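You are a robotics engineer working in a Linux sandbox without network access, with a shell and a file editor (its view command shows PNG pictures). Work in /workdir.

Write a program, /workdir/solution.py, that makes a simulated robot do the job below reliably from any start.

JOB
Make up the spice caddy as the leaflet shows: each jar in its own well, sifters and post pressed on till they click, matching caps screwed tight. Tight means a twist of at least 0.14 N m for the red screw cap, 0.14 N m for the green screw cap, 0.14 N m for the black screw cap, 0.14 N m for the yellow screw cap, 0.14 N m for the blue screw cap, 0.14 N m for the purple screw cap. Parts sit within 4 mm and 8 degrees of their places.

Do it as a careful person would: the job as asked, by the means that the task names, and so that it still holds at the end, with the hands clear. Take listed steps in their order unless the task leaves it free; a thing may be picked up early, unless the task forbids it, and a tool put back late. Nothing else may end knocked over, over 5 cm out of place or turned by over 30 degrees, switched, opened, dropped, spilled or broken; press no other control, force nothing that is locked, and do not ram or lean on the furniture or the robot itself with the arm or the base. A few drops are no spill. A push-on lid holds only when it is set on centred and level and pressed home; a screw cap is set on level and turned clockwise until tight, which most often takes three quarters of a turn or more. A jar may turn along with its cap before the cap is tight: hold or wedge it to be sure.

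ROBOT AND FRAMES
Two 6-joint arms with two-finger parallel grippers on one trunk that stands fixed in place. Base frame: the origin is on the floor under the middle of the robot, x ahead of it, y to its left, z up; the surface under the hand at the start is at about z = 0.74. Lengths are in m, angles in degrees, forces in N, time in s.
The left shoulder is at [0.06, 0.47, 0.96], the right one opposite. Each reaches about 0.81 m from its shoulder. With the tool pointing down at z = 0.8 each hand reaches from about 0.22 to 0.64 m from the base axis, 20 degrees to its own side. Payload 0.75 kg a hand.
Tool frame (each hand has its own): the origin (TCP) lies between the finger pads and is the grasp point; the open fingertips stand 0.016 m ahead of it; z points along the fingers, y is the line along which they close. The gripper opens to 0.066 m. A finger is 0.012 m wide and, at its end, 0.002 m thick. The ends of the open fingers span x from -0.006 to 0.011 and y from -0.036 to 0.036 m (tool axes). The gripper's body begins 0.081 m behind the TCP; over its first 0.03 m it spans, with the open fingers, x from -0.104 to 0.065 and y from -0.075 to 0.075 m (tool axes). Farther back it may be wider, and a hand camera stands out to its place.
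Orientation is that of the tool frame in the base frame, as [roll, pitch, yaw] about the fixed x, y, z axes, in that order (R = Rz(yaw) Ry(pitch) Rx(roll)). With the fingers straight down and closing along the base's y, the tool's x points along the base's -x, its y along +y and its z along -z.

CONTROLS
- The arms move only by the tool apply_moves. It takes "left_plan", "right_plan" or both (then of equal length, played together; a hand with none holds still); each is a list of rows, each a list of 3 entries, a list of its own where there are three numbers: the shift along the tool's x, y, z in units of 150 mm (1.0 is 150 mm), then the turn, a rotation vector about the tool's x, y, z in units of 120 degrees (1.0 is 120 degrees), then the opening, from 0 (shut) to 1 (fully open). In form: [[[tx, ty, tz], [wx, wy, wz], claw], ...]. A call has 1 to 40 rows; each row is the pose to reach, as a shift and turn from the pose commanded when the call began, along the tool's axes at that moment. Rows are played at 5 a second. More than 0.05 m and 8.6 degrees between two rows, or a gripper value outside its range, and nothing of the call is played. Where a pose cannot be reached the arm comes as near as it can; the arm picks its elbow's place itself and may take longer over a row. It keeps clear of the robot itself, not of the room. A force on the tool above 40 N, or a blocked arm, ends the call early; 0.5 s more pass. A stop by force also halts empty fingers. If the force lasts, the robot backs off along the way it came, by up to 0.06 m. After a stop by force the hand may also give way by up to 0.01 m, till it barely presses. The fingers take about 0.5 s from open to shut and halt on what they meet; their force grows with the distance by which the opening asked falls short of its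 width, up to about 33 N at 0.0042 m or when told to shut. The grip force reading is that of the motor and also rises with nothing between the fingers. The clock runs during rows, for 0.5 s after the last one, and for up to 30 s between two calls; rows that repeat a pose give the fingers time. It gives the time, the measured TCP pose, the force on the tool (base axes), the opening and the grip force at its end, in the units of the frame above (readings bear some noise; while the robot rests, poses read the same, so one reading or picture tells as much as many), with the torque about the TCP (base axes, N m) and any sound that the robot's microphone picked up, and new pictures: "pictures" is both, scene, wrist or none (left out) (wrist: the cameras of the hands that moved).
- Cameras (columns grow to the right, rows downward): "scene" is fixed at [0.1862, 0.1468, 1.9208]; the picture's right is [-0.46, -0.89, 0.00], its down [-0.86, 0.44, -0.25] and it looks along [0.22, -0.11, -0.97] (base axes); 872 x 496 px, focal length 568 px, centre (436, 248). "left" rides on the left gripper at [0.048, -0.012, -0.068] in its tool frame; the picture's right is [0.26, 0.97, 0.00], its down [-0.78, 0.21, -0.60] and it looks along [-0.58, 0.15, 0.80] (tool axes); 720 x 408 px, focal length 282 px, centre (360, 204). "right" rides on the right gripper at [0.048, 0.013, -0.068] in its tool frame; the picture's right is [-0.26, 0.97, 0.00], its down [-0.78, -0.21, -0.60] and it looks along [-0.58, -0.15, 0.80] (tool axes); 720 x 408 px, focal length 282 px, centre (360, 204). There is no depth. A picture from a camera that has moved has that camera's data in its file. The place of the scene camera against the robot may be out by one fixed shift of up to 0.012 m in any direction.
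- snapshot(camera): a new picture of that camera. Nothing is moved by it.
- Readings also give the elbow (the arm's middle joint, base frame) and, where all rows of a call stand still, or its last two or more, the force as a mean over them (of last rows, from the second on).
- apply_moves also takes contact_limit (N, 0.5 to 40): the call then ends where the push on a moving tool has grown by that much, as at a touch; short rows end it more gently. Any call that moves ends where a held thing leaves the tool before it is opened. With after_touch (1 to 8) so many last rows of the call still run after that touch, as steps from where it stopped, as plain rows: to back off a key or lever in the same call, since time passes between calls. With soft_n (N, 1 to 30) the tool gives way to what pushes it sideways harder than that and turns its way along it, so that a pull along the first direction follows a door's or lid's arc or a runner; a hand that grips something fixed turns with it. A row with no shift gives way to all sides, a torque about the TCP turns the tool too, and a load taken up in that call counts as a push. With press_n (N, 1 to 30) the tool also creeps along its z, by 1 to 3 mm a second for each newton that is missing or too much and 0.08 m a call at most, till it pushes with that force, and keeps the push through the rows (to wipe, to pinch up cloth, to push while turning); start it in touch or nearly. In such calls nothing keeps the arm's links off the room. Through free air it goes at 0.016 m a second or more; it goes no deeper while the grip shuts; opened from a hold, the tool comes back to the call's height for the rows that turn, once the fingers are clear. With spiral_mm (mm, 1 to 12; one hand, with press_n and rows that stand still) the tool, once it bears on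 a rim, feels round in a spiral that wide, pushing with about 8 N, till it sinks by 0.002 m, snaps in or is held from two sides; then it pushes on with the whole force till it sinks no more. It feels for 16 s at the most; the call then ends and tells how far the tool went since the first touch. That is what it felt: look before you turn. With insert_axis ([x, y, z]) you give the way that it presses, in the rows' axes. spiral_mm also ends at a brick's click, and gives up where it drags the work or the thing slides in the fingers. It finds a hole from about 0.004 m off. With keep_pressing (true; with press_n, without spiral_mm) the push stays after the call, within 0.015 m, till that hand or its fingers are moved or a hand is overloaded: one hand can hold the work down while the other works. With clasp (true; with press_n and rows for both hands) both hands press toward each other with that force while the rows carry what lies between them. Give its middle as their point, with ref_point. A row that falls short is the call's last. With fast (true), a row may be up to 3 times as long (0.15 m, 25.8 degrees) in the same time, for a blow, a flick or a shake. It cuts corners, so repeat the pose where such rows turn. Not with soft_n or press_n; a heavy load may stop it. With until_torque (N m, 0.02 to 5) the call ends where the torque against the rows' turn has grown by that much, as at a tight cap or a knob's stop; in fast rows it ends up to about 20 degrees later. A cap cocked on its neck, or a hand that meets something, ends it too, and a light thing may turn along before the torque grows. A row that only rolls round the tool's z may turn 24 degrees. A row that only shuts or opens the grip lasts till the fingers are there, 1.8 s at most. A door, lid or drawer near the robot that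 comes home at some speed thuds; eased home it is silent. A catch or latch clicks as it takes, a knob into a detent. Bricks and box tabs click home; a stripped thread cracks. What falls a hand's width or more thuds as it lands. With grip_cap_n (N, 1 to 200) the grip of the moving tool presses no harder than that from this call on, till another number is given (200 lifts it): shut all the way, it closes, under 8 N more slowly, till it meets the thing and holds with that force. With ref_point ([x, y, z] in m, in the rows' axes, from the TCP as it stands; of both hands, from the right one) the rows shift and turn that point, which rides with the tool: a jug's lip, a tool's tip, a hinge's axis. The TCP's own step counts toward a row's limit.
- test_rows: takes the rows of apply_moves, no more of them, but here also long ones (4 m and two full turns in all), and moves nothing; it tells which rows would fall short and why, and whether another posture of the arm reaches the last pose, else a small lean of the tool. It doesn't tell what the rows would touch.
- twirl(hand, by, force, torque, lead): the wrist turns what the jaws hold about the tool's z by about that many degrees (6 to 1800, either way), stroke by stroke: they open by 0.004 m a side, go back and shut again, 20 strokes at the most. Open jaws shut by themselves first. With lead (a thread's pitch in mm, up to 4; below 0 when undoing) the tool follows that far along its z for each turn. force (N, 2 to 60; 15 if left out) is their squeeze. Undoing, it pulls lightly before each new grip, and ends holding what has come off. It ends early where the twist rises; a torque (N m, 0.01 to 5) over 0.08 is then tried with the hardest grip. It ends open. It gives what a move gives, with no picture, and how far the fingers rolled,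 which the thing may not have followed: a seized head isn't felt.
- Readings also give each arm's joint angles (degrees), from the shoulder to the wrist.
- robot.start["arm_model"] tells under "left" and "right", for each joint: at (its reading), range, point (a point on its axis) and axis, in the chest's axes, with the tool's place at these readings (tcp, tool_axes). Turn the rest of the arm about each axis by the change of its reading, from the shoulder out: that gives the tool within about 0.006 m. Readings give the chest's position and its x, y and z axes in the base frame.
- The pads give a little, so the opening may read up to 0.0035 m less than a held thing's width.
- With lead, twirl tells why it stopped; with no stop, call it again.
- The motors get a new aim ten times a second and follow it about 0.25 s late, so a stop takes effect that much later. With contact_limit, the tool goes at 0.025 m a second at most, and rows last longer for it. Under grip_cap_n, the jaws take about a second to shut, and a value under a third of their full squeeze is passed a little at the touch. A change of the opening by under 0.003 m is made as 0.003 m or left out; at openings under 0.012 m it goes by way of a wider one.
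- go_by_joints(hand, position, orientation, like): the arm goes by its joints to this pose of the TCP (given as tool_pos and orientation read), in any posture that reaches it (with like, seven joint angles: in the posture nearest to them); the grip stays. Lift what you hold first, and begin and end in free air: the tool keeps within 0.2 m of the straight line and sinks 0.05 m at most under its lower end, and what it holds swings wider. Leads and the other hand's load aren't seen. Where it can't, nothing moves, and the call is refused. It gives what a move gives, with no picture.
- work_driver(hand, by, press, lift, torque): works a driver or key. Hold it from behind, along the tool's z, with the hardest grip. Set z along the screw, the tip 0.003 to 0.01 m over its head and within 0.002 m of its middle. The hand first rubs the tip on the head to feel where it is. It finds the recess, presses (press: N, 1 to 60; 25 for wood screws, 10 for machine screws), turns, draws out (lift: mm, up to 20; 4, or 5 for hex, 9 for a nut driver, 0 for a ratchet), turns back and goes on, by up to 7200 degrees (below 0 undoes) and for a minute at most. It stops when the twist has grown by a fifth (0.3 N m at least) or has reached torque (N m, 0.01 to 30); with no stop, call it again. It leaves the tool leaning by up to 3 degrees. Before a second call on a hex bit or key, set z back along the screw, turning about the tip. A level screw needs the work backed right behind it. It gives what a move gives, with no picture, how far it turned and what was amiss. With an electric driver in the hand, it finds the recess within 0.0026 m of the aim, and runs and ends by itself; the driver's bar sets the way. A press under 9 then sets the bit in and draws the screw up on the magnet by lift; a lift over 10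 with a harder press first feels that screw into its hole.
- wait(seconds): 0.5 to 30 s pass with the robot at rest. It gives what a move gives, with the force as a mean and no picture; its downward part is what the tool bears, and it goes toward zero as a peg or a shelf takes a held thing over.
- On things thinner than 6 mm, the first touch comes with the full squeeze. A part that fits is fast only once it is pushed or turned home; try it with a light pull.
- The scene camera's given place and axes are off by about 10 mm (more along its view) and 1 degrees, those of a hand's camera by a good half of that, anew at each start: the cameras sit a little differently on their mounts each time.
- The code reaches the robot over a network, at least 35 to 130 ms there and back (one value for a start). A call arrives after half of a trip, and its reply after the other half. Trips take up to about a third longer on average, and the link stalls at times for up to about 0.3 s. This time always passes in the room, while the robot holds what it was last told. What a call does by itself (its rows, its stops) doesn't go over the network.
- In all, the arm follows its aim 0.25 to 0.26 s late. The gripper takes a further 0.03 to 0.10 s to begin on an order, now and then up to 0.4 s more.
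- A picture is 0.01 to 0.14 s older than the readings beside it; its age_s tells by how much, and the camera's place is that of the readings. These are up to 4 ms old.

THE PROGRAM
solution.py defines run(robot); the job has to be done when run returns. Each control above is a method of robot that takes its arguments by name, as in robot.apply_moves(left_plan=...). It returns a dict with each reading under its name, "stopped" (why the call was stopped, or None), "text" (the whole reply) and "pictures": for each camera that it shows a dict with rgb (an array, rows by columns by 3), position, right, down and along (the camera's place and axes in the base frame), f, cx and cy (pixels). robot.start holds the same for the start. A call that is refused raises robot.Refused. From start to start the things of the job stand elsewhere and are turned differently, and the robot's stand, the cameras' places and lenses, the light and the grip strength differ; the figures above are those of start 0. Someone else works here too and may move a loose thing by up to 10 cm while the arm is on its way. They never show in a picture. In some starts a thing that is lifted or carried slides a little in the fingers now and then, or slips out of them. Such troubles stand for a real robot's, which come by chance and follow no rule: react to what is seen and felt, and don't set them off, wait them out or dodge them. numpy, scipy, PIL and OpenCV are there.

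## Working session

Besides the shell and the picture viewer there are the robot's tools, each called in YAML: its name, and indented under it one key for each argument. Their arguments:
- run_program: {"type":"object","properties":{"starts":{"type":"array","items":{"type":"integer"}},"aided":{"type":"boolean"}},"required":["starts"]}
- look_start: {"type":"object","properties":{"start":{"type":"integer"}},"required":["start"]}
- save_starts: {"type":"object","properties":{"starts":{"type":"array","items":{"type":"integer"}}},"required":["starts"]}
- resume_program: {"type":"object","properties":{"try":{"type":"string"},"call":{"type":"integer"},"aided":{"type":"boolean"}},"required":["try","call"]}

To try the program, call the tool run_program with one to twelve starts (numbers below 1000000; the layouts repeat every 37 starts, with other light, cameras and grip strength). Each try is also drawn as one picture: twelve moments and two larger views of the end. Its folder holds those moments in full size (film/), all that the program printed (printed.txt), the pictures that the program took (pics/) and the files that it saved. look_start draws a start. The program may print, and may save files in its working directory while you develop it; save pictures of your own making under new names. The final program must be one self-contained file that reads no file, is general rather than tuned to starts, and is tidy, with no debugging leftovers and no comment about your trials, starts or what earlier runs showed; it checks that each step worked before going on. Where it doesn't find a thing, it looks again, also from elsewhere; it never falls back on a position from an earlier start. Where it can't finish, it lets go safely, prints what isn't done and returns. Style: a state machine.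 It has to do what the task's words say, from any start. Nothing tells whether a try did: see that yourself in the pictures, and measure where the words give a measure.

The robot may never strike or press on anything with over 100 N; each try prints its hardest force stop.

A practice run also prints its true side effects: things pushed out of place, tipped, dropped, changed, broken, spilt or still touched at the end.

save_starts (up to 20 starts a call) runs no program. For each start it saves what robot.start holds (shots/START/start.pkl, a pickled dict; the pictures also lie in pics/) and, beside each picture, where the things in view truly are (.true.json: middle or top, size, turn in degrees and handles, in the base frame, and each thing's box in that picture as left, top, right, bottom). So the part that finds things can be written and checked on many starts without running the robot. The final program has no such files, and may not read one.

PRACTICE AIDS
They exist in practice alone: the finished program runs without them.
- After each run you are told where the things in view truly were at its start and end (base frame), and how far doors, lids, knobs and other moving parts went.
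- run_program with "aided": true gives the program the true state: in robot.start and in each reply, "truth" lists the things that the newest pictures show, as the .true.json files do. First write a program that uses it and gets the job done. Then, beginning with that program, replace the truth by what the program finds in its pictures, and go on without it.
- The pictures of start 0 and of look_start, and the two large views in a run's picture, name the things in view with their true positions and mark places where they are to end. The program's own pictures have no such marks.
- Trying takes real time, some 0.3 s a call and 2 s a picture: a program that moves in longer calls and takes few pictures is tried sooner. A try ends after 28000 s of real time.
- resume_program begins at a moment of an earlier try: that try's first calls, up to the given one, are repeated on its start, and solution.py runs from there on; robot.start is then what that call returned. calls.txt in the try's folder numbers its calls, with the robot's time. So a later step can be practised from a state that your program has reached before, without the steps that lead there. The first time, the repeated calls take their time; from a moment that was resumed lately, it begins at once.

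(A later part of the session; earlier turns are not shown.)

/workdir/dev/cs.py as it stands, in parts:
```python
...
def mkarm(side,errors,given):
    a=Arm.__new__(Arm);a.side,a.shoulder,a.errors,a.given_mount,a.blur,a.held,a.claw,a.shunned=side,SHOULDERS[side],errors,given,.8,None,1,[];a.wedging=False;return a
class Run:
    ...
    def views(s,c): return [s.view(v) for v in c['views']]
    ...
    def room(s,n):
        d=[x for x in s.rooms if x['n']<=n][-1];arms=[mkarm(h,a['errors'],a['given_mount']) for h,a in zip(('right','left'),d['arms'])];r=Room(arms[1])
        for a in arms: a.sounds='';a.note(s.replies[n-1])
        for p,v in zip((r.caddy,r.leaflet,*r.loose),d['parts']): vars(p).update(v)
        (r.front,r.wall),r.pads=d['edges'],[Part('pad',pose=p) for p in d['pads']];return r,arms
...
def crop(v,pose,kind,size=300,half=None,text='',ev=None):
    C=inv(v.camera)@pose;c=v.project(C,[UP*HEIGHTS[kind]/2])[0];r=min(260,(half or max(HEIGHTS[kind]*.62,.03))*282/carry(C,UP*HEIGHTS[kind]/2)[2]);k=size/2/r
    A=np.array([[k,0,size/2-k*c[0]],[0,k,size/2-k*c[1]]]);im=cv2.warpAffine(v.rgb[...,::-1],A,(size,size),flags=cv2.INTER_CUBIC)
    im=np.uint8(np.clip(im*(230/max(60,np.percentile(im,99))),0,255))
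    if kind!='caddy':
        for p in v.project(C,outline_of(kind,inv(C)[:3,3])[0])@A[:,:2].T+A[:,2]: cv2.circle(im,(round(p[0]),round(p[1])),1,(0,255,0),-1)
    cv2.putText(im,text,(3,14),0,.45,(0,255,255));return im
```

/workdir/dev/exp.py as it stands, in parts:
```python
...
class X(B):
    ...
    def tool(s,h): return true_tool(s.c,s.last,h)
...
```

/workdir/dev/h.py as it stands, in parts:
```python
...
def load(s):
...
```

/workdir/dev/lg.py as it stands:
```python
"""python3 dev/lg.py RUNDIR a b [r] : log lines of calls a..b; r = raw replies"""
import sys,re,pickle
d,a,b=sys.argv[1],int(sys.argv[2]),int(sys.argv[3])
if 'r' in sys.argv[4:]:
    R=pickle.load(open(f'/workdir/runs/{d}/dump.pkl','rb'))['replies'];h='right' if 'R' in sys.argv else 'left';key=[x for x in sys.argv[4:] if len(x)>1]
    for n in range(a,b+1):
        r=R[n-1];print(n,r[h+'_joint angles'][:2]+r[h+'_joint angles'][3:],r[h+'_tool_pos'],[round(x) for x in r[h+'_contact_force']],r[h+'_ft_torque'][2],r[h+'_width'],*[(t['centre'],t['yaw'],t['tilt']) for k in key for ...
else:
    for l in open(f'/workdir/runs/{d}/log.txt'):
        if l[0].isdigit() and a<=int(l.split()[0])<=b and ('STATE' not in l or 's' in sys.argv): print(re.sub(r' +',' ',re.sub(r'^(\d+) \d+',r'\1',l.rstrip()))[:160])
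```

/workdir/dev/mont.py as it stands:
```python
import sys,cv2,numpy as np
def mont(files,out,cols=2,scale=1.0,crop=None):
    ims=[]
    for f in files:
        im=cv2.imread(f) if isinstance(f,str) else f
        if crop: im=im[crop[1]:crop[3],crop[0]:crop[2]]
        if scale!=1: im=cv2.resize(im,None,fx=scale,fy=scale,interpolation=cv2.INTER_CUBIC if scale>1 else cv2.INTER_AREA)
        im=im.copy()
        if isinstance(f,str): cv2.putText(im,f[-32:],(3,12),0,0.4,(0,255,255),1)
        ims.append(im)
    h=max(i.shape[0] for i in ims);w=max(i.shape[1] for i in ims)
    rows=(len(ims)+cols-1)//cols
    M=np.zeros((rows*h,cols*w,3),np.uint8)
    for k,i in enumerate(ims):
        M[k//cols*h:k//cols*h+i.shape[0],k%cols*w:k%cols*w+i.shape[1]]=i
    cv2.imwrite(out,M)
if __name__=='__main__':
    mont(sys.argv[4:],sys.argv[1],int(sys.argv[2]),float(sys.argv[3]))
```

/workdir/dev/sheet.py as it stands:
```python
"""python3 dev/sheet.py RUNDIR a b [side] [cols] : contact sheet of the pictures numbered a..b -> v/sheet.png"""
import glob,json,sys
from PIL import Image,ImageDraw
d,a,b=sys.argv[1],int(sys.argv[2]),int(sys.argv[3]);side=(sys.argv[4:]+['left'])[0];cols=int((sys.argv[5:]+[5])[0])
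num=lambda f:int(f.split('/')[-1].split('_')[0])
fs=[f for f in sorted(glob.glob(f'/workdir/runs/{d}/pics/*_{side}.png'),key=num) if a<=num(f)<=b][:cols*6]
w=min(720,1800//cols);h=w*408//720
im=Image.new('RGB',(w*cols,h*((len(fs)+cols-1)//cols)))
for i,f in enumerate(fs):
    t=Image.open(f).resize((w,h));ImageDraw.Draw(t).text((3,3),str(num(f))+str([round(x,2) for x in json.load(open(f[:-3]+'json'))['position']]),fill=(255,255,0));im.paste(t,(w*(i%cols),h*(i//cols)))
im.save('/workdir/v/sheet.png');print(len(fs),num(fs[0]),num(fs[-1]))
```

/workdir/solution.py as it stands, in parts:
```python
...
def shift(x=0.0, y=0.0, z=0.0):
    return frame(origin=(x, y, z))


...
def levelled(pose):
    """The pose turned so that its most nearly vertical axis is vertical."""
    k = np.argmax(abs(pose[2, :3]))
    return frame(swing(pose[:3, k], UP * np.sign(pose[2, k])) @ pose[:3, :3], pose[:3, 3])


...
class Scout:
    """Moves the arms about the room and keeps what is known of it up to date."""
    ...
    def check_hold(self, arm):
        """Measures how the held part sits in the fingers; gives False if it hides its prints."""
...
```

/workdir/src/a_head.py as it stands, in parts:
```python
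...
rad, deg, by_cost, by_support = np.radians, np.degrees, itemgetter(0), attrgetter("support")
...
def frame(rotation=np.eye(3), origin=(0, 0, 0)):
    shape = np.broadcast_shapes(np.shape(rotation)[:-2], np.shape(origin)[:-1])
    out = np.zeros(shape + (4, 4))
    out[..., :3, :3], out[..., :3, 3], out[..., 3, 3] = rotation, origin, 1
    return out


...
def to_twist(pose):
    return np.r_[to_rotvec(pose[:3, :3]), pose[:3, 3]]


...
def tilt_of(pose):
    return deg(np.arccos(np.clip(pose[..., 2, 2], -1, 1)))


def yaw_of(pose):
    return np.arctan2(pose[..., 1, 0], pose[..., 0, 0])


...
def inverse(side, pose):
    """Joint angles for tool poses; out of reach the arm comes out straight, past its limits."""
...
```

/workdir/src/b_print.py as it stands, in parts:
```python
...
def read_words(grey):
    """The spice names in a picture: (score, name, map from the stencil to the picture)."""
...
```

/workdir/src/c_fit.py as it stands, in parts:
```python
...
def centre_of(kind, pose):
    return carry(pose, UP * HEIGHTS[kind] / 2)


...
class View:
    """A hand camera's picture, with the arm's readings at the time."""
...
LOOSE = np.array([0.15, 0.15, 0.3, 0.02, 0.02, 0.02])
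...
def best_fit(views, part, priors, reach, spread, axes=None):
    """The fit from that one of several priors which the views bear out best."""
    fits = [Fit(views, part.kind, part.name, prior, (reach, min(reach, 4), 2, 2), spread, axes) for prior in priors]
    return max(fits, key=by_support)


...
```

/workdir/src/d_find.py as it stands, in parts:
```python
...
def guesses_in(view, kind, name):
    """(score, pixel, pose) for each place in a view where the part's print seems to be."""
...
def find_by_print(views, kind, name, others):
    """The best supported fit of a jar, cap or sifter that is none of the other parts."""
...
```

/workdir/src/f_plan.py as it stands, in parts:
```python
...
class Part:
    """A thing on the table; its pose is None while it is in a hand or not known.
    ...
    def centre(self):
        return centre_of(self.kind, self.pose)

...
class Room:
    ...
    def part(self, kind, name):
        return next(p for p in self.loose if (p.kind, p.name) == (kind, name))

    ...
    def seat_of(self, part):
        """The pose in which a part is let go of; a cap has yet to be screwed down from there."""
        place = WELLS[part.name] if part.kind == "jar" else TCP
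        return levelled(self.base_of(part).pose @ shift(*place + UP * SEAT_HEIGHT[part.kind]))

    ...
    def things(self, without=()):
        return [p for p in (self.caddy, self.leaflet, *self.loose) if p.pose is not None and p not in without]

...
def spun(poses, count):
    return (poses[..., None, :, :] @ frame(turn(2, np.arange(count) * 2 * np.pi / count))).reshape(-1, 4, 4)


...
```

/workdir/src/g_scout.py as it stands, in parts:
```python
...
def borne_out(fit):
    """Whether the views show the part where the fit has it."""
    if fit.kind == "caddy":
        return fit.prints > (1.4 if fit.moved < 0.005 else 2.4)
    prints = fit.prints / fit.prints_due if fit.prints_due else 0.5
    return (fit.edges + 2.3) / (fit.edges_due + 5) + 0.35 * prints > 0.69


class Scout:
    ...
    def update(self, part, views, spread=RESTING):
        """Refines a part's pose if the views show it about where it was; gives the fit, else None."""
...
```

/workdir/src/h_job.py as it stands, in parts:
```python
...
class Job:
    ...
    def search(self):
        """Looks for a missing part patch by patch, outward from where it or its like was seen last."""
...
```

```bash
cd /workdir && cat >> dev/cs.py <<'E'
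def foreign(R,d,a,b,side='left',width=.066):
    """views from the pictures a..b of a log-less run d, with the calibration of the logged run R of the same start"""
    v=[v for c in R.cases for v in c['views'] if v[1]==side][-1];out=[];num=lambda f:int(f.split('/')[-1].split('_')[0])
    for f in sorted(glob.glob(f'/workdir/runs/{d}/pics/*_{side}.json'),key=num):
        if a<=num(f)<=b:
            j=json.load(open(f));u,_,w=np.linalg.svd(np.c_[j['right'],j['down'],j['along']]);arm=mkarm(side,v[4],v[5])
            arm.read,arm.width=inverse(side,frame(u@w,j['position'])@inv(v[5])),width
            o=View(arm,dict(j,rgb=cv2.imread(f[:-4]+'png')[...,::-1]));o.n=num(f);out.append(o)
    return out
def show(f): return 'p%.1f/%.1f o%.2f/%d w%d %s t%.1f yaw%.0f'%(f.prints,f.prints_due,f.outline,f.edges_due,f.witnesses,centre_of(f.kind,f.pose).round(4),tilt_of(f.pose),deg(yaw_of(f.pose)))
E
cat > dev/u1.py <<'E'
exec(open('/workdir/dev/cs.py').read())
R=Run('039_start428');room,arms=R.room(1005)
V=foreign(R,'038_start428',1178,1215)
seat=room.seat_of(room.part('cap','MUSTARD'));print(seat[:3,3],[v.n for v in V])
cap=Part('cap','MUSTARD')
for v in V:
    print(v.n,[(round(s,2),w,h[:2,2].round()) for s,w,h in read_words(v.grey) if w=='MUSTARD'],[(round(s,2),centre_of('cap',p).round(3)) for s,_,p in guesses_in(v,'cap','MUSTARD') if s>0])
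for vs in (V[:2],V[:4],V[6:8],V[6:10]):
    f=best_fit(vs,cap,spun(seat,36),20,LOOSE/3);print([v.n for v in vs],show(f),borne_out(f))
others=[p for p in room.things() if p.kind!='leaflet' and str(p)!='mustard cap']
print([(str(p),p.centre.round(3)) for p in others if p.name=='MUSTARD'])
f=find_by_print(V,'cap','MUSTARD',others);print(f and show(f))
f=find_by_print(V,'cap','MUSTARD',[p for p in others if p.kind!='sifter']);print(f and show(f))
E
python3 dev/u1.py
```

```text
[0.4882877  0.24842689 0.83780262] [1178, 1180, 1182, 1184, 1187, 1189, 1191, 1193, 1195, 1197, 1201, 1203, 1205, 1208, 1210, 1212, 1214]
1178 [(0.76, 'MUSTARD', array([394.,  68.]))] [(np.float64(0.76), array([0.49 , 0.249, 0.851]))]
1180 [(0.78, 'MUSTARD', array([75., 46.]))] [(np.float64(0.78), array([0.489, 0.248, 0.852]))]
1182 [(0.86, 'MUSTARD', array([383.,  91.])), (0.5, 'MUSTARD', array([287., 363.]))] [(np.float64(0.86), array([0.49 , 0.25 , 0.851]))]
1184 [(0.9, 'MUSTARD', array([363.,  72.]))] [(np.float64(0.9), array([0.489, 0.249, 0.852]))]
1187 [] []
1189 [(0.72, 'MUSTARD', array([470., 187.]))] [(np.float64(0.72), array([0.488, 0.251, 0.852]))]
1191 [(0.9, 'MUSTARD', array([298., 101.]))] [(np.float64(0.9), array([0.488, 0.249, 0.851]))]
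1193 [(0.85, 'MUSTARD', array([398.,  86.]))] [(np.float64(0.85), array([0.49 , 0.249, 0.851]))]
1195 [(0.75, 'MUSTARD', array([368., 175.]))] [(np.float64(0.75), array([0.49 , 0.249, 0.851]))]
1197 [(0.87, 'MUSTARD', array([418.,  70.]))] [(np.float64(0.87), array([0.489, 0.249, 0.852]))]
1201 [] []
1203 [(0.8, 'MUSTARD', array([382., 100.])), (0.74, 'MUSTARD', array([446., 182.]))] [(np.float64(0.74), array([0.491, 0.249, 0.851]))]
1205 [] []
1208 [(0.73, 'MUSTARD', array([398., 239.]))] [(np.float64(0.73), array([0.49 , 0.253, 0.852]))]
1210 [(0.63, 'MUSTARD', array([308., 211.])), (0.56, 'MUSTARD', array([599., 125.])), (0.5, 'MUSTARD', array([300., 293.]))] [(np.float64(0.5), array([0.488, 0.255, 0.852]))]
1212 [(0.74, 'MUSTARD', array([445., 367.]))] [(np.float64(0.74), array([0.491, 0.253, 0.852]))]
1214 [(0.63, 'MUSTARD', array([304., 227.])), (0.56, 'MUSTARD', array([314., 225.]))] [(np.float64(0.56), array([0.491, 0.251, 0.85 ]))]
[1178, 1180] p2.0/2.0 o0.71/84 w2 [0.4889 0.2484 0.8513] t0.9 yaw115 True
[1178, 1180, 1182, 1184] p4.0/4.0 o0.66/178 w4 [0.4888 0.2487 0.851 ] t1.1 yaw116 True
[1191, 1193] p2.0/2.0 o0.54/64 w2 [0.489  0.2487 0.8494] t1.2 yaw116 True
[1191, 1193, 1195, 1197] p4.0/4.0 o0.63/169 w4 [0.489  0.2487 0.8504] t1.3 yaw115 True
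[('mustard jar', array([0.489, 0.248, 0.801])), ('mustard sifter', array([0.488, 0.248, 0.85 ]))]
None
p9.8/14.5 o0.56/568 w12 [0.4892 0.249  0.8496] t1.3 yaw115
```

```bash
cd /workdir && cat > dev/u2.py <<'E'
exec(open('/workdir/dev/cs.py').read())
R=Run('039_start428');room,arms=R.room(1005)
cap=room.part('cap','MUSTARD');sc=Scout(room,arms)
A=foreign(R,'038_start428',1145,1147);H=foreign(R,'038_start428',1155,1162,width=.0443);V=foreign(R,'038_start428',1178,1197)
f=find_by_print(A,'cap','MUSTARD',[]);print('approach',show(f))
ih=inv(H[0].tool)@shift(z=.025)@f.pose
for v in (H[0],H[-1]):
    a=v.arm;a.held,a.in_hand,a.view=cap,ih,lambda:v
    t=time.time();D=lambda *x:print('  ',*[show(y) if isinstance(y,Fit) else y for y in x])
    print(v.n,sc.check_hold(a),time.time()-t);ih=a.in_hand
prior=shift(z=-.034)@H[-1].tool@ih;print(prior.round(3),tilt_of(prior),deg(yaw_of(prior)))
for k in (2,3,4):
    cap.pose=prior;f=best_fit(V[:k],cap,[levelled(prior)],9,LOOSE/3);print(k,show(f),borne_out(f))
E
python3 dev/u2.py; sed -n '/^def spun/,/^$/p;/^def levelled/,/^$/p' solution.py; python3 - <<'E'
import json,glob
num=lambda f:int(f.split('/')[-1].split('_')[0])
for d in ('039_start428','038_start428'):
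    fs=sorted(glob.glob(f'/workdir/runs/{d}/pics/*.json'),key=num);n=[num(f) for f in fs]
    print(d,len(n),n[-1],open(f'/workdir/runs/{d}/calls.txt').readlines()[-1])
E
```

```text
approach p2.0/2.0 o0.60/104 w2 [0.2854 0.0616 0.7521] t2.1 yaw-45
    hold mustard cap p0.4/0.5 o0.83/30 w1 [0.2848 0.0629 0.7751] t2.8 yaw-49 slid [ 0.6  0.9  4.3  0.5 -1.3  2. ] 0.0443
1155 True 0.02094888687133789
    hold mustard cap p0.2/0.5 o0.78/31 w1 [0.4884 0.2478 0.8896] t3.5 yaw110 slid [ 0.   0.5  2.3  0.2 -0.1 -0.2] 0.0443
1162 True 0.031052589416503906
[[-0.334 -0.941  0.056  0.488]
 [ 0.943 -0.333  0.025  0.247]
 [-0.005  0.061  0.998  0.843]
 [ 0.     0.     0.     1.   ]] 3.4787397832469167 109.51575764454547
2 p0.0/1.5 o0.00/0 w0 [0.4876 0.2475 0.8557] t0.0 yaw110 False
3 p0.0/2.5 o0.00/0 w0 [0.4876 0.2475 0.8557] t0.0 yaw110 False
4 p0.0/3.5 o0.00/0 w0 [0.4876 0.2475 0.8557] t0.0 yaw110 False
def levelled(pose):
    """The pose turned so that its most nearly vertical axis is vertical."""
    k = np.argmax(abs(pose[2, :3]))
    return frame(swing(pose[:3, k], UP * np.sign(pose[2, k])) @ pose[:3, :3], pose[:3, 3])

def spun(poses, count):
    return (poses[..., None, :, :] @ frame(turn(2, np.arange(count) * 2 * np.pi / count))).reshape(-1, 4, 4)

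039_start428 284 1475 1433 1954.4 s apply_moves

038_start428 852 2766 2686 5209.5 s apply_moves
```

```bash
cd /workdir
python3 - <<'E'
import glob,json
num=lambda f:int(f.split('/')[-1].split('_')[0])
fs=sorted(glob.glob('/workdir/runs/038_start428/pics/*.json'),key=num)
print(' '.join('%d%s'%(num(f),f.split('_')[-1][0]) for f in fs if 2000<num(f)<2330))
E
python3 dev/sheet.py 038_start428 2140 2290 left 5
```

```text
2002r 2015r 2019l 2021l 2031l 2033l 2035l 2037l 2053l 2055l 2060l 2071l 2089l 2099l 2101l 2104l 2106l 2115l 2118l 2126l 2128l 2130l 2139l 2141l 2143l 2145l 2147l 2149l 2151l 2189l 2191l 2193l 2195l 2197l 2199l 2201l 2204l 2206l 2208l 2210l 2212l 2214l 2216l 2219l 2221l 2223l 2225l 2227l 2229l 2231l 2233l 2235l 2237l 2239l 2241l 2243l 2245l 2247l 2249l 2251l 2253l 2256l 2258l 2260l 2262l 2264l 2266l 2268l 2270l 2272l 2274l 2276l 2278l 2281l 2283l 2285l 2287l 2290r 2292r 2294r 2296r 2299l 2301l 2303l 2305l 2307l 2310l 2312l 2314l 2316l 2318l 2320l 2322l 2325r 2327r 2329r
30 2141 2237
```

View /workdir/v/sheet.png

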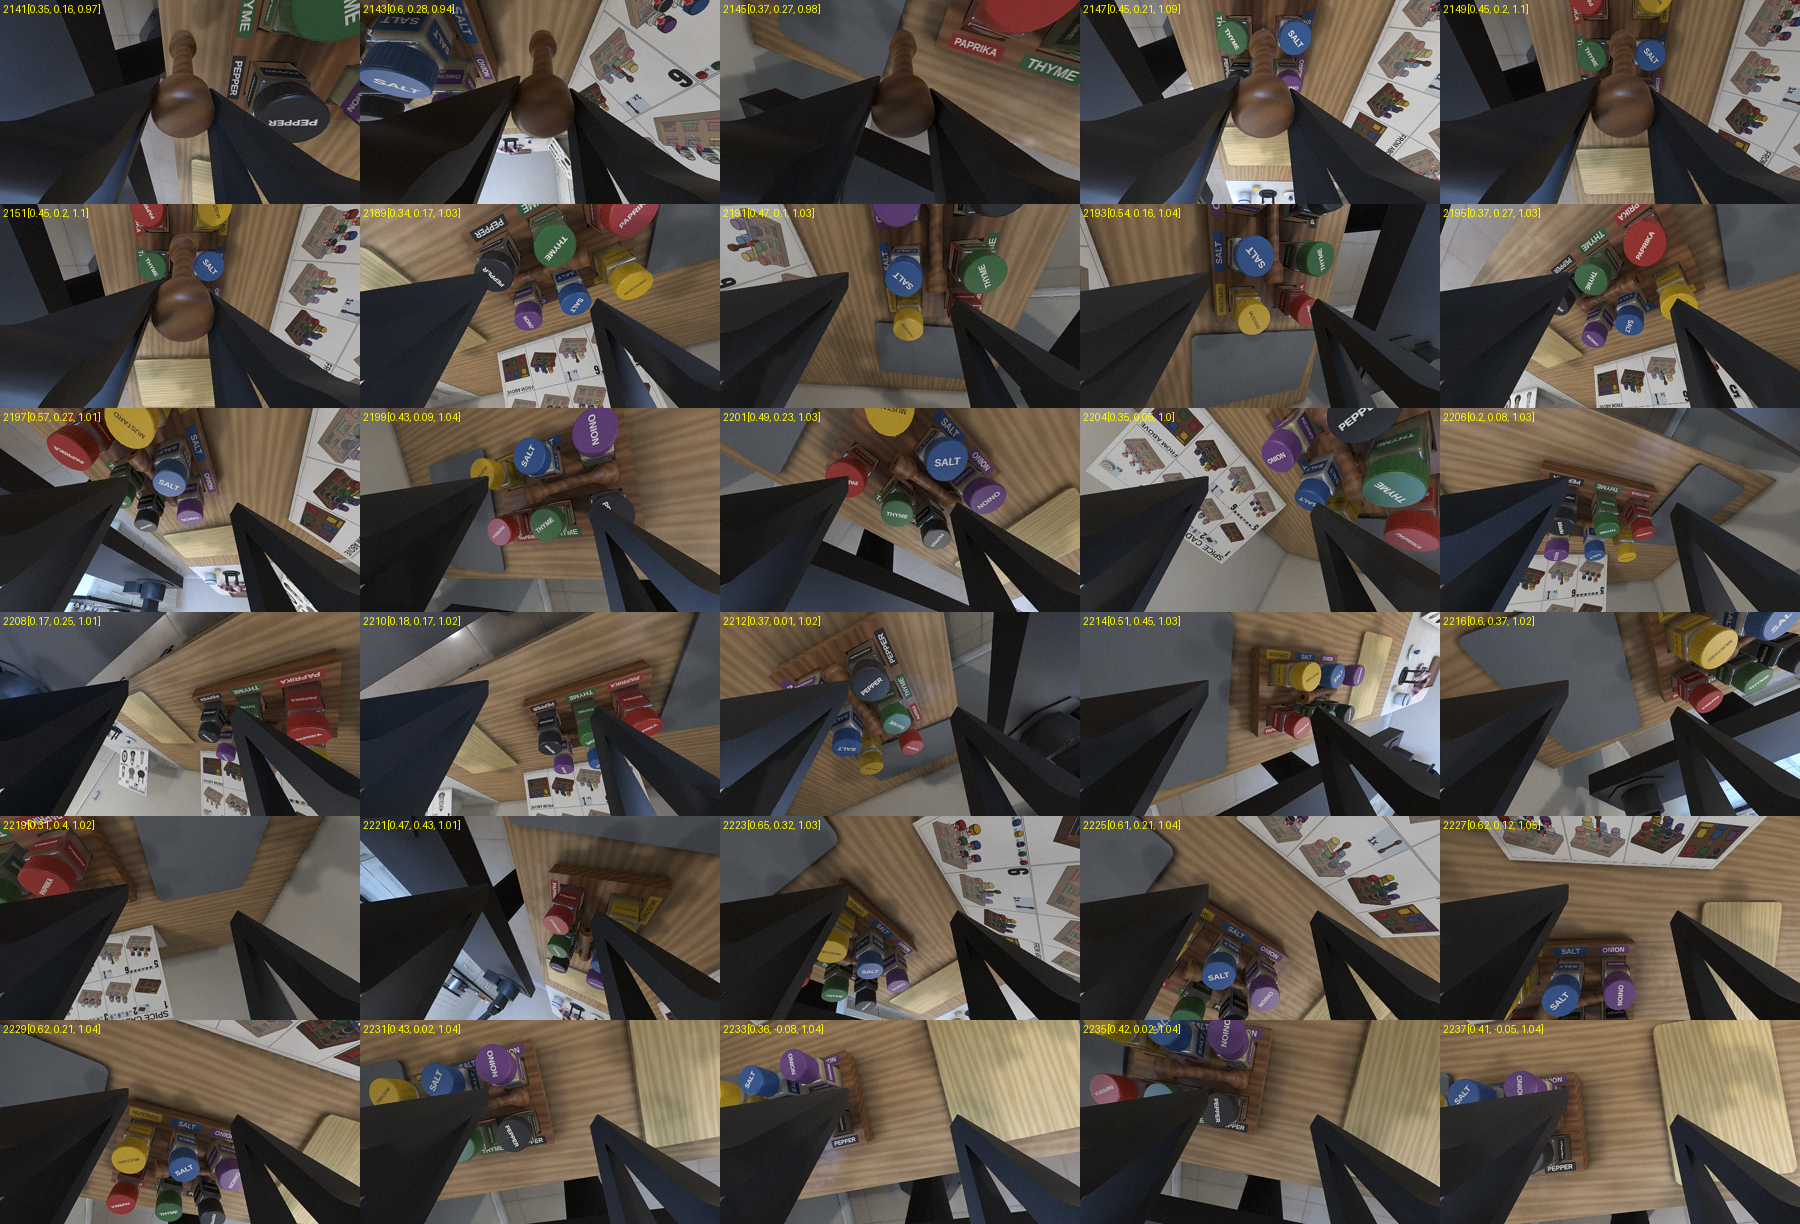

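```bash
cd /workdir && python3 dev/lg.py 039_start428 1340 1433 s | grep -v "^1[0-9]* STATE \(choose\|plan\)" | tail -42; cat > dev/u3.py <<'E'
exec(open('/workdir/dev/cs.py').read())
R=Run('039_start428');room,arms=R.room(1400)
post=room.part('post','');sc=Scout(room,arms)
A=foreign(R,'038_start428',2126,2130);H=foreign(R,'038_start428',2139,2151,width=.031)
print([v.n for v in A],[v.n for v in H])
c=[c for c in R.cases if c['kind']=='post'][-1];v=R.views(c)[0];ih=inv(v.tool)@c['pose'];print('ref',v.width,to_twist(ih).round(4))
D=lambda *x:print('  ',*[show(y) if isinstance(y,Fit) else y for y in x])
ims=[]
for v in H:
    a=v.arm;a.held,a.in_hand,a.view=post,ih,lambda:v
    print(v.n,v.tool[:3,3].round(4),round(tilt_of(v.tool),1),end=' ');sc.check_hold(a);ims.append(crop(v,v.tool@a.in_hand,'post',440,text=str(v.n)))
    print('     foot',(v.tool@a.in_hand)[:3,3].round(4),'in hand',a.in_hand[:3,3].round(4))
    if v.n in(2139,2147,2149): ih=a.in_hand
cv2.imwrite('v/q.png',np.vstack([np.hstack(ims[:4]),np.hstack(ims[4:]+[ims[0]*0])]))
print(room.seat_of(post)[:3,3])
E
python3 dev/u3.py
```

```text
1350 update paprika cap p1.0/1.0 o0.67/46 w1 [0.3967 0.2503 0.8474] t1.0 err[-3 3 0] tt0 #233 moved [ 0.7 -1.1 0.2]
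1351 creep -1.0/0.3 [-0. 0. -1.]
1352 grip 0.0443
1354 twist -159.6 1.6 0.32 0.0443
1355 twist -158.5 1.7 0.67 0.0443
1359 STATE check_cap paprika cap left
1363 update paprika cap p2.0/2.0 o0.78/98 w2 [0.3959 0.2508 0.8458] t2.4 err[-4 4 -1] tt0 #234 moved [-0.5 0.4 -1.6]
1363 screwed paprika cap aside 0.3 high -7.0 tilt 2.4
1363 plans post [(4.2, 'left', 45, False)]
1363 STATE approach post left
1368 update post p0.0/0.0 o0.72/150 w2 [0.512 0.6021 0.7591] t85.3 #235 moved [ 2.4 -0.2 -0.7]
1369 STATE take post left
1375 creep 30.8/1.9 16.0/1.1 6.2/0.7 2.3/2.3 1.4/0.4 -0.0/0.8 [ 1. -1. 1.]
1376 grip 0.0301
1377 STATE deliver post left
1378 hold post p0.0/0.0 o0.76/38 w1 [0.5134 0.6038 0.7831] t83.7 #237 slid [-0.5 -1.6 0.3 1.7 -0.1 -1.2] 0.0301
1381 hold post p0.0/0.0 o0.83/36 w1 [0.4799 0.5417 0.8463] t0.4 #239 slid [ 0.1 0.7 -0.1 -0.7 0.1 0.9] 0.0301
1381 STATE set_down post left
1384 creep 9.5/1.4 3.9/0.1 -0.0/0.6 [-7. 1. 1.]
1389 update post p0.0/0.0 o0.83/64 w1 [0.4842 0.5391 0.8216] t0.4 #240 moved [ 2.1 -1.1 -0.6]
1389 plans post [(0.0, 'left', 0, True)]
1389 STATE approach post left
1393 update post p0.0/0.0 o0.83/250 w2 [0.485 0.5388 0.8223] t0.2 #241 moved [ 1.4 -0.4 0.7]
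1394 STATE take post left
1399 creep 26.7/1.4 13.6/0.4 5.2/0.4 1.2/0.3 -0.2/0.7 [ 2. -0. 3.]
1400 grip 0.0301
1401 STATE deliver post left
1402 hold post p0.0/0.0 o0.78/107 w1 [0.4841 0.5397 0.8474] t0.9 #243 slid [-0.4 -0.7 -0.1 -0.6 -0.5 -1.6] 0.0301
1402 STATE insert post left
1406 update caddy p4.4/4.5 o0.00/0 w2 [0.4412 0.1703 0.7582] t0.1 err[-3 4 0] tt0 #244 moved [-0. 0.1 -0.2]
1408 hold post p0.0/0.0 o0.64/105 w1 [0.4429 0.1729 0.9633] t0.5 #245 slid [ 0.2 -0.3 0. 0.4 0.1 -0.4] 0.0301
1411 creep 10.5/1.6 5.7/2.0 2.3/0.8 [-1. 1. 2.]
1418 creep 49.6/1.7 31.3/0.3 13.4/1.3 8.1/1.0 2.8/0.9 -1.0/1.8 -1.8/0.8 [-1. 0. 1.]
1420 creep 2.3/0.4 0.6/1.0 [ 2. -2. 1.]
1426 creep 9.2/0.5 2.7/0.3 2.3/1.5 2.2/2.2 2.2/1.2 2.0/1.3 [-1. 1. 10.]
1426 STATE press_home post left
1427 press 9 [ 0.8 -0.9 13.6] 0.9093
1428 !! snap None
1428 press 15 [ 1.9 -1.8 21.4] 0.9081 snap
1428 STATE release post left
1432 STATE check post left
1433 END real 1525 cpu 156 rss 225
[2126, 2128, 2130] [2139, 2141, 2143, 2145, 2147, 2149, 2151]
ref 0.0301 [ 2.711   1.5607  0.0181 -0.0014  0.0004  0.1318]
2139 [0.4823 0.5407 0.9087] 179.6     hold post p0.0/0.0 o0.81/106 w1 [0.4822 0.541  0.849 ] t1.4 yaw105 slid [-0.2  0.2 -0.   0.6 -0.1  0.1] 0.031
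     foot [0.4839 0.5414 0.7768] in hand [-0.0004  0.0008  0.1319]
2141 [0.3247 0.1251 0.906 ] 163.2     hold post p0.0/0.0 o0.81/106 w1 [0.3091 0.1323 0.8489] t16.3 yaw12 slid [ 0.   0.   0.   0.1  0.  -0.1] 0.031
     foot [0.2901 0.1392 0.7796] in hand [-0.0002  0.0008  0.1318]
2143 [0.6051 0.2094 0.9016] 152.5     hold post p0.0/0.0 o0.82/105 w1 [0.6109 0.1831 0.8486] t28.5 yaw16 slid [ 0.   0.   0.   0.1  0.  -0.3] 0.031
     foot [0.618  0.1494 0.7851] in hand [-0.0003  0.0008  0.1316]
2145 [0.3275 0.2919 0.9059] 158.7     hold post p0.0/0.0 o0.81/106 w1 [0.3359 0.3118 0.8503] t20.5 yaw-60 slid [-0.1  0.   0.   0.   0.  -0.1] 0.031
     foot [0.3444 0.3356 0.7827] in hand [-0.0003  0.001   0.1319]
2147 [0.4425 0.1719 1.0207] 178.7     hold post p0.0/0.0 o0.59/91 w1 [0.4412 0.1648 0.9625] t9.5 yaw15 slid [-1.2 -9.8 -1.5  1.1 -0.1 -0.8] 0.031
     foot [0.4393 0.153  0.8912] in hand [-0.0216  0.0038  0.1291]
2149 [0.443  0.1684 1.0216] 168.7     hold post p0.0/0.0 o0.63/84 w1 [0.4435 0.1679 0.9631] t3.0 yaw16 slid [-1.4 -3.3 -1.1  0.2 -0.1 -0.2] 0.031
     foot [0.4441 0.1641 0.891 ] in hand [-0.0288  0.0072  0.1273]
2151 [0.4442 0.1709 1.0225] 166.0     hold post p0.0/0.0 o0.59/91 w1 [0.4445 0.175  0.9642] t1.4 yaw17 slid [0.6 1.6 0.1 0.  0.1 0. ] 0.031
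     foot [0.4447 0.1768 0.8919] in hand [-0.0251  0.006   0.1282]
[0.44123305 0.17022037 0.77678677]
```

View /workdir/v/q.png

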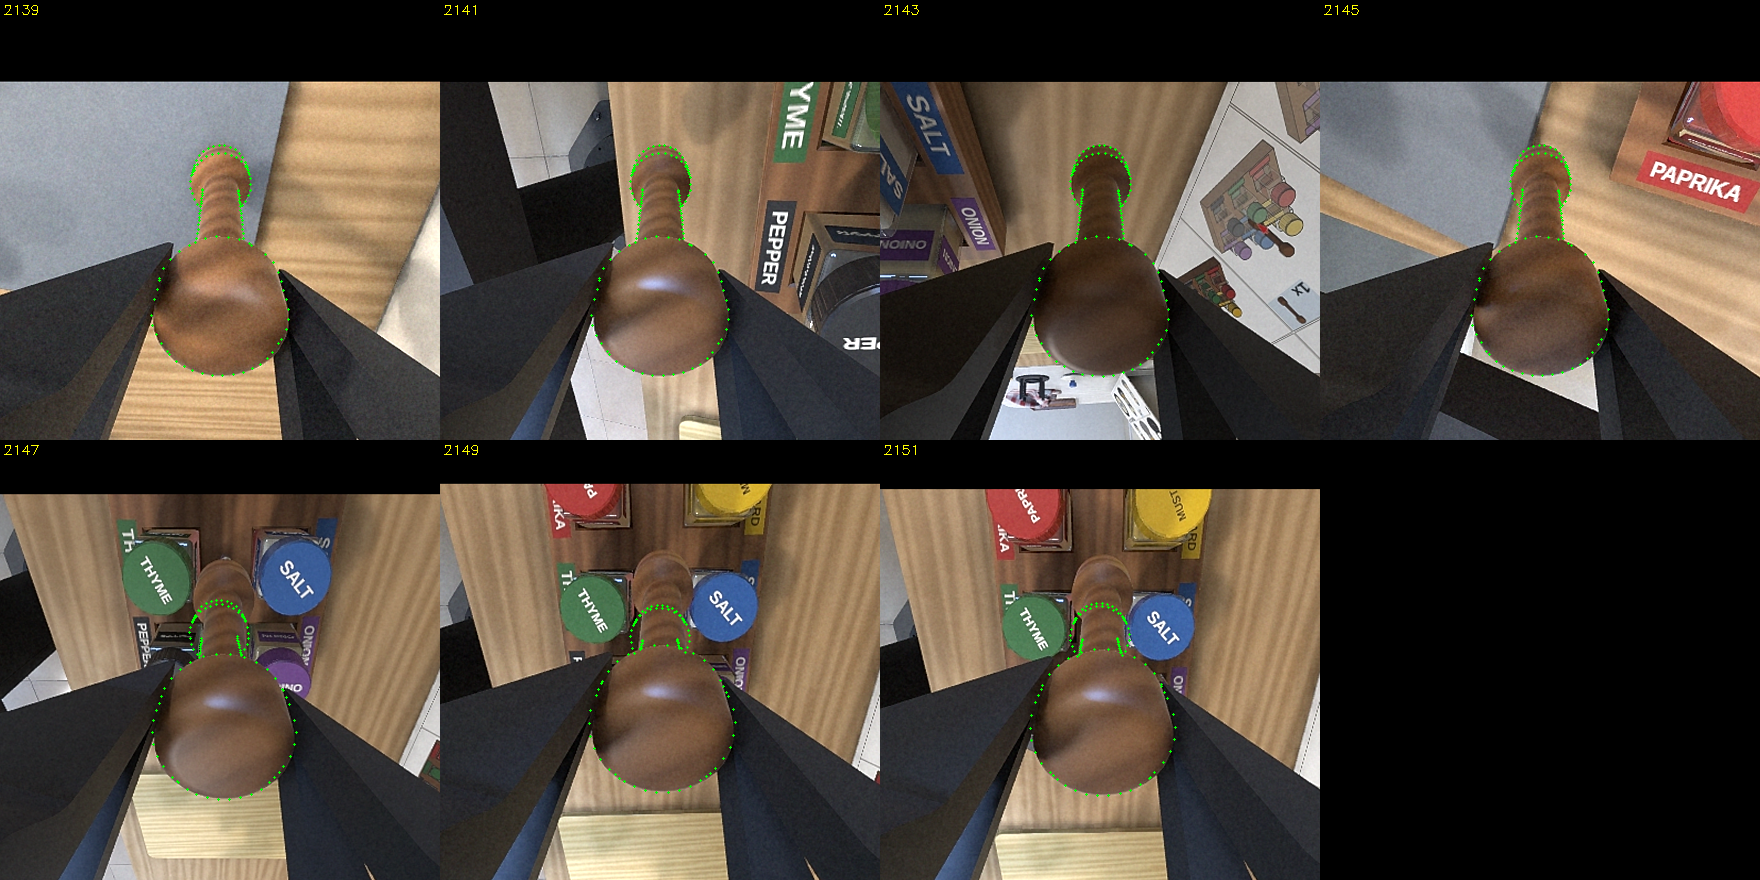

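```bash
cd /workdir; cat > dev/u4.py <<'E'
import glob,re
n=0
for d in sorted(glob.glob('runs/02[9]_start*')+glob.glob('runs/03[01279]_start*')):
    L=[l.rstrip() for l in open(d+'/log.txt')];k=[i for i,l in enumerate(L) if 'STATE insert post' in l]
    if not k: print(d,'none');continue
    out=[]
    for l in L[k[0]:]:
        if 'hold post' in l:
            o=re.search(r' o(\d\.\d+)',l)[1];v=[float(x) for x in re.search(r'slid \[(.*)\]',l)[1].split()];out.append('o%s p%.1f z%.1f'%(o,v[1],v[5]))
        elif 'tamp' in l or 'TROUBLE' in l: out.append(l.split(' ',2)[2][:30])
        elif ' press ' in l and 'snap' in l: out.append('snap'+l.split()[3])
    print(d[5:].replace('_start','/'),*out,sep=' | ')
E
python3 dev/u4.py; cat > solution.py <<'E'
import numpy as np
from PIL import Image
def run(robot):
    print(robot.start["text"][:300])
    r = robot.snapshot(camera="scene")
    Image.fromarray(r["pictures"]["scene"]["rgb"]).save("after.png")
    print([(t["name"], t["centre"]) for t in r.get("truth", []) if "paprika" in t["name"]])
E
sed -n 118,127p runs/038_start430/calls.txt; python3 - <<'E'
import json
for n in (141,150,158): print(n,json.load(open(f'/workdir/runs/038_start430/pics/{n}_left.json')))
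E
```

```text
029/300 | o0.61 p0.2 z-0.0
029/301 | o0.68 p-0.0 z-0.0 | snap20
029/302 | o0.69 p-0.4 z-0.5 | snap9
029/303 | o0.70 p0.2 z0.3 | snap9
029/304 | o0.56 p-1.5 z-0.5 | o0.64 p-2.9 z-0.5 | o0.58 p2.9 z0.5
029/305 | o0.64 p-0.4 z-0.5 | snap20
029/306 | o0.66 p-0.3 z-0.0
029/307 | o0.70 p-0.1 z-0.4
029/308 | o0.63 p-2.2 z-0.3 | o0.66 p-0.2 z0.1 | snap15
029/309 | o0.69 p0.1 z0.0 | snap15
029/310 | o0.60 p0.1 z-0.1 | snap15
029/311 | o0.63 p0.1 z-0.3 | snap15
030/312 | o0.56 p-0.1 z-0.0 | snap9
030/313 | o0.60 p-0.6 z-0.3 | snap20
030/314 | o0.63 p-0.2 z-0.1
030/315 | o0.57 p-1.8 z-0.6 | o0.50 p-0.2 z-0.1 | snap15
030/316 | o0.64 p0.0 z0.3 | snap9
030/317 | o0.59 p-4.0 z-0.3 | o0.51 p-0.4 z-0.5
030/318 | o0.64 p-10.5 z-1.7 | o0.60 p10.7 z1.7 | o0.58 p-0.2 z0.4 | snap9
030/319 | o0.68 p-0.0 z-0.0 | snap15
030/320 | o0.67 p0.1 z-0.1 | snap15
030/321 | o0.63 p0.2 z0.4 | snap15
030/322 | o0.67 p-0.0 z-0.1 | snap20
030/323 | o0.61 p0.1 z0.6 | snap15
031/324 | o0.66 p-0.2 z-0.4
031/325 | o0.63 p-0.1 z-0.1
031/326 | o0.63 p-0.0 z-0.3 | snap20
031/327 | o0.58 p-0.5 z-0.3 | snap20
031/328 | o0.60 p-0.4 z-0.0 | snap15
031/329 | o0.60 p-0.4 z-0.1 | snap15
031/330 | o0.68 p0.0 z-0.0 | snap15
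031/331 | o0.65 p-0.1 z-0.2 | snap20
031/332 | o0.64 p-0.0 z-0.0 | snap15
031/333 | o0.71 p0.1 z0.4 | snap15
031/334 | o0.72 p0.1 z0.4 | snap20
031/335 | o0.57 p-0.2 z-0.2
032/400 | o0.61 p0.2 z-0.7
032/401 | o0.73 p-3.3 z0.3 | o0.61 p-0.1 z-0.2
032/402 | o0.58 p0.6 z18.0 | o0.62 p0.0 z-5.9 | o0.68 p-0.9 z-12.1 | snap9
032/403 | o0.62 p-3.3 z-0.7 | o0.67 p-0.0 z-0.2 | snap15
032/404 | o0.63 p0.1 z0.1
032/405 | o0.61 p-0.1 z-0.4 | snap15
032/406 | o0.64 p-0.7 z-5.8 | o0.68 p-0.2 z0.0 | snap9
032/407 | o0.64 p-0.2 z-0.3 | o0.68 p2.0 z-0.1
032/408 | o0.64 p0.1 z0.2 | snap15
032/409 | o0.53 p-0.5 z-0.8 | snap20
032/410 | o0.62 p0.3 z0.3
032/411 | o0.72 p-0.1 z-0.2 | snap15
037/414 | o0.64 p-0.0 z0.0 | snap15
037/419 | o0.63 p-0.3 z-0.2 | snap20
037/422 | o0.66 p-0.2 z-0.7 | snap15
039/428 | o0.64 p-0.3 z-0.4 | snap15
039/430 | o0.59 p-0.3 z-0.7 | snap15
118 261.1 s apply_moves
119 262.0 s apply_moves
120 262.8 s apply_moves
121 264.3 s apply_moves
122 265.8 s apply_moves
123 266.6 s apply_moves
124 272.6 s apply_moves
125 273.5 s apply_moves
126 274.5 s apply_moves
127 275.6 s apply_moves
141 {'position': [0.3089, 0.1357, 0.9441], 'right': [0.8586, 0.512, -0.0254], 'down': [0.4199, -0.674, 0.6078], 'along': [0.2941, -0.5326, -0.7937], 'f': 281.9, 'cx': 360.0, 'cy': 204.0, 'age_s': 0.115}
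150 {'position': [0.3051, 0.134, 0.8986], 'right': [0.8493, 0.5265, -0.0373], 'down': [0.4298, -0.649, 0.6277], 'along': [0.3064, -0.5492, -0.7775], 'f': 281.9, 'cx': 360.0, 'cy': 204.0, 'age_s': 0.093}
158 {'position': [0.2935, 0.2259, 1.0547], 'right': [0.4838, 0.8452, -0.2271], 'down': [0.7151, -0.232, 0.6594], 'along': [0.5046, -0.4814, -0.7167], 'f': 281.9, 'cx': 360.0, 'cy': 204.0, 'age_s': 0.101}
```

resume_program:
  try: "038_start430"
  call: 124
  aided: true

```text
start 430: the program ran to its end; ended at 273 s after 1 calls; force stops 0; side effects: none; picture: runs/040_start430/film.png
truly, at the start (base frame, m): spice caddy middle [0.528, 0.04, 0.769], turned -91.0 degrees; square paprika jar middle [0.334, 0.088, 0.792], turned -167.0 degrees; square thyme jar middle [0.339, 0.219, 0.762], turned 20.0 degrees; square pepper jar middle [0.478, 0.542, 0.792], turned -79.0 degrees; square mustard jar middle [0.528, 0.443, 0.802], turned -89.0 degrees; square salt jar middle [0.397, 0.226, 0.792], turned 60.0 degrees; square onion jar middle [0.596, 0.315, 0.802], turned -58.0 degrees; sifter middle [0.338, -0.247, 0.756], turned -102.0 degrees; red screw cap middle [0.369, -0.059, 0.753], turned 13.0 degrees; sifter middle [0.504, -0.492, 0.746], turned 150.0 degrees; green screw cap middle [0.421, -0.206, 0.763], turned 123.0 degrees; sifter middle [0.489, -0.135, 0.746], turned 69.0 degrees; black screw cap middle [0.402, -0.426, 0.759], turned 43.0 degrees; sifter middle [0.376, 0.014, 0.746], turned 76.0 degrees; yellow screw cap middle [0.496, -0.369, 0.763], turned -90.0 degrees; sifter middle [0.295, -0.128, 0.746], turned 83.0 degrees
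truly, at the end (base frame, m): spice caddy middle [0.528, 0.04, 0.769], turned -91.0 degrees; square paprika jar middle [0.581, 0.311, 0.11], turned -174.0 degrees; square thyme jar middle [0.339, 0.219, 0.762], turned 20.0 degrees; square pepper jar middle [0.478, 0.542, 0.792], turned -79.0 degrees; square mustard jar middle [0.528, 0.443, 0.802], turned -89.0 degrees; square salt jar middle [0.427, 0.358, 0.802], turned 157.0 degrees; square onion jar middle [0.596, 0.315, 0.802], turned -58.0 degrees; sifter middle [0.338, -0.247, 0.756], turned -102.0 degrees; red screw cap middle [0.369, -0.059, 0.753], turned 13.0 degrees; sifter middle [0.504, -0.492, 0.746], turned 150.0 degrees; green screw cap middle [0.421, -0.206, 0.763], turned 123.0 degrees; sifter middle [0.489, -0.135, 0.746], turned 69.0 degrees; black screw cap middle [0.402, -0.426, 0.759], turned 43.0 degrees; sifter middle [0.376, 0.014, 0.746], turned 76.0 degrees; yellow screw cap middle [0.496, -0.369, 0.763], turned -90.0 degrees; sifter middle [0.295, -0.128, 0.746], turned 83.0 degrees
time: 272.6
left_tool_pos: [0.3536, 0.1264, 0.9578]
left_orientation: [-178.1, 3.2, 113.7]
left_contact_force: [-1.5, 2.4, -0.7]
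left_ft_torque: [-0.02, -0.07, 0.05]
left_width: 0.0
left_gripper_force: 25.9
left_joint angles: [48.2, 18.4, 0.0, 84.8, 2.9, 74.4, -18.9]
left_elbow: [0.1609, 0.357, 1.22
[('square paprika jar', [0.554, 0.327, 0.119])]
```

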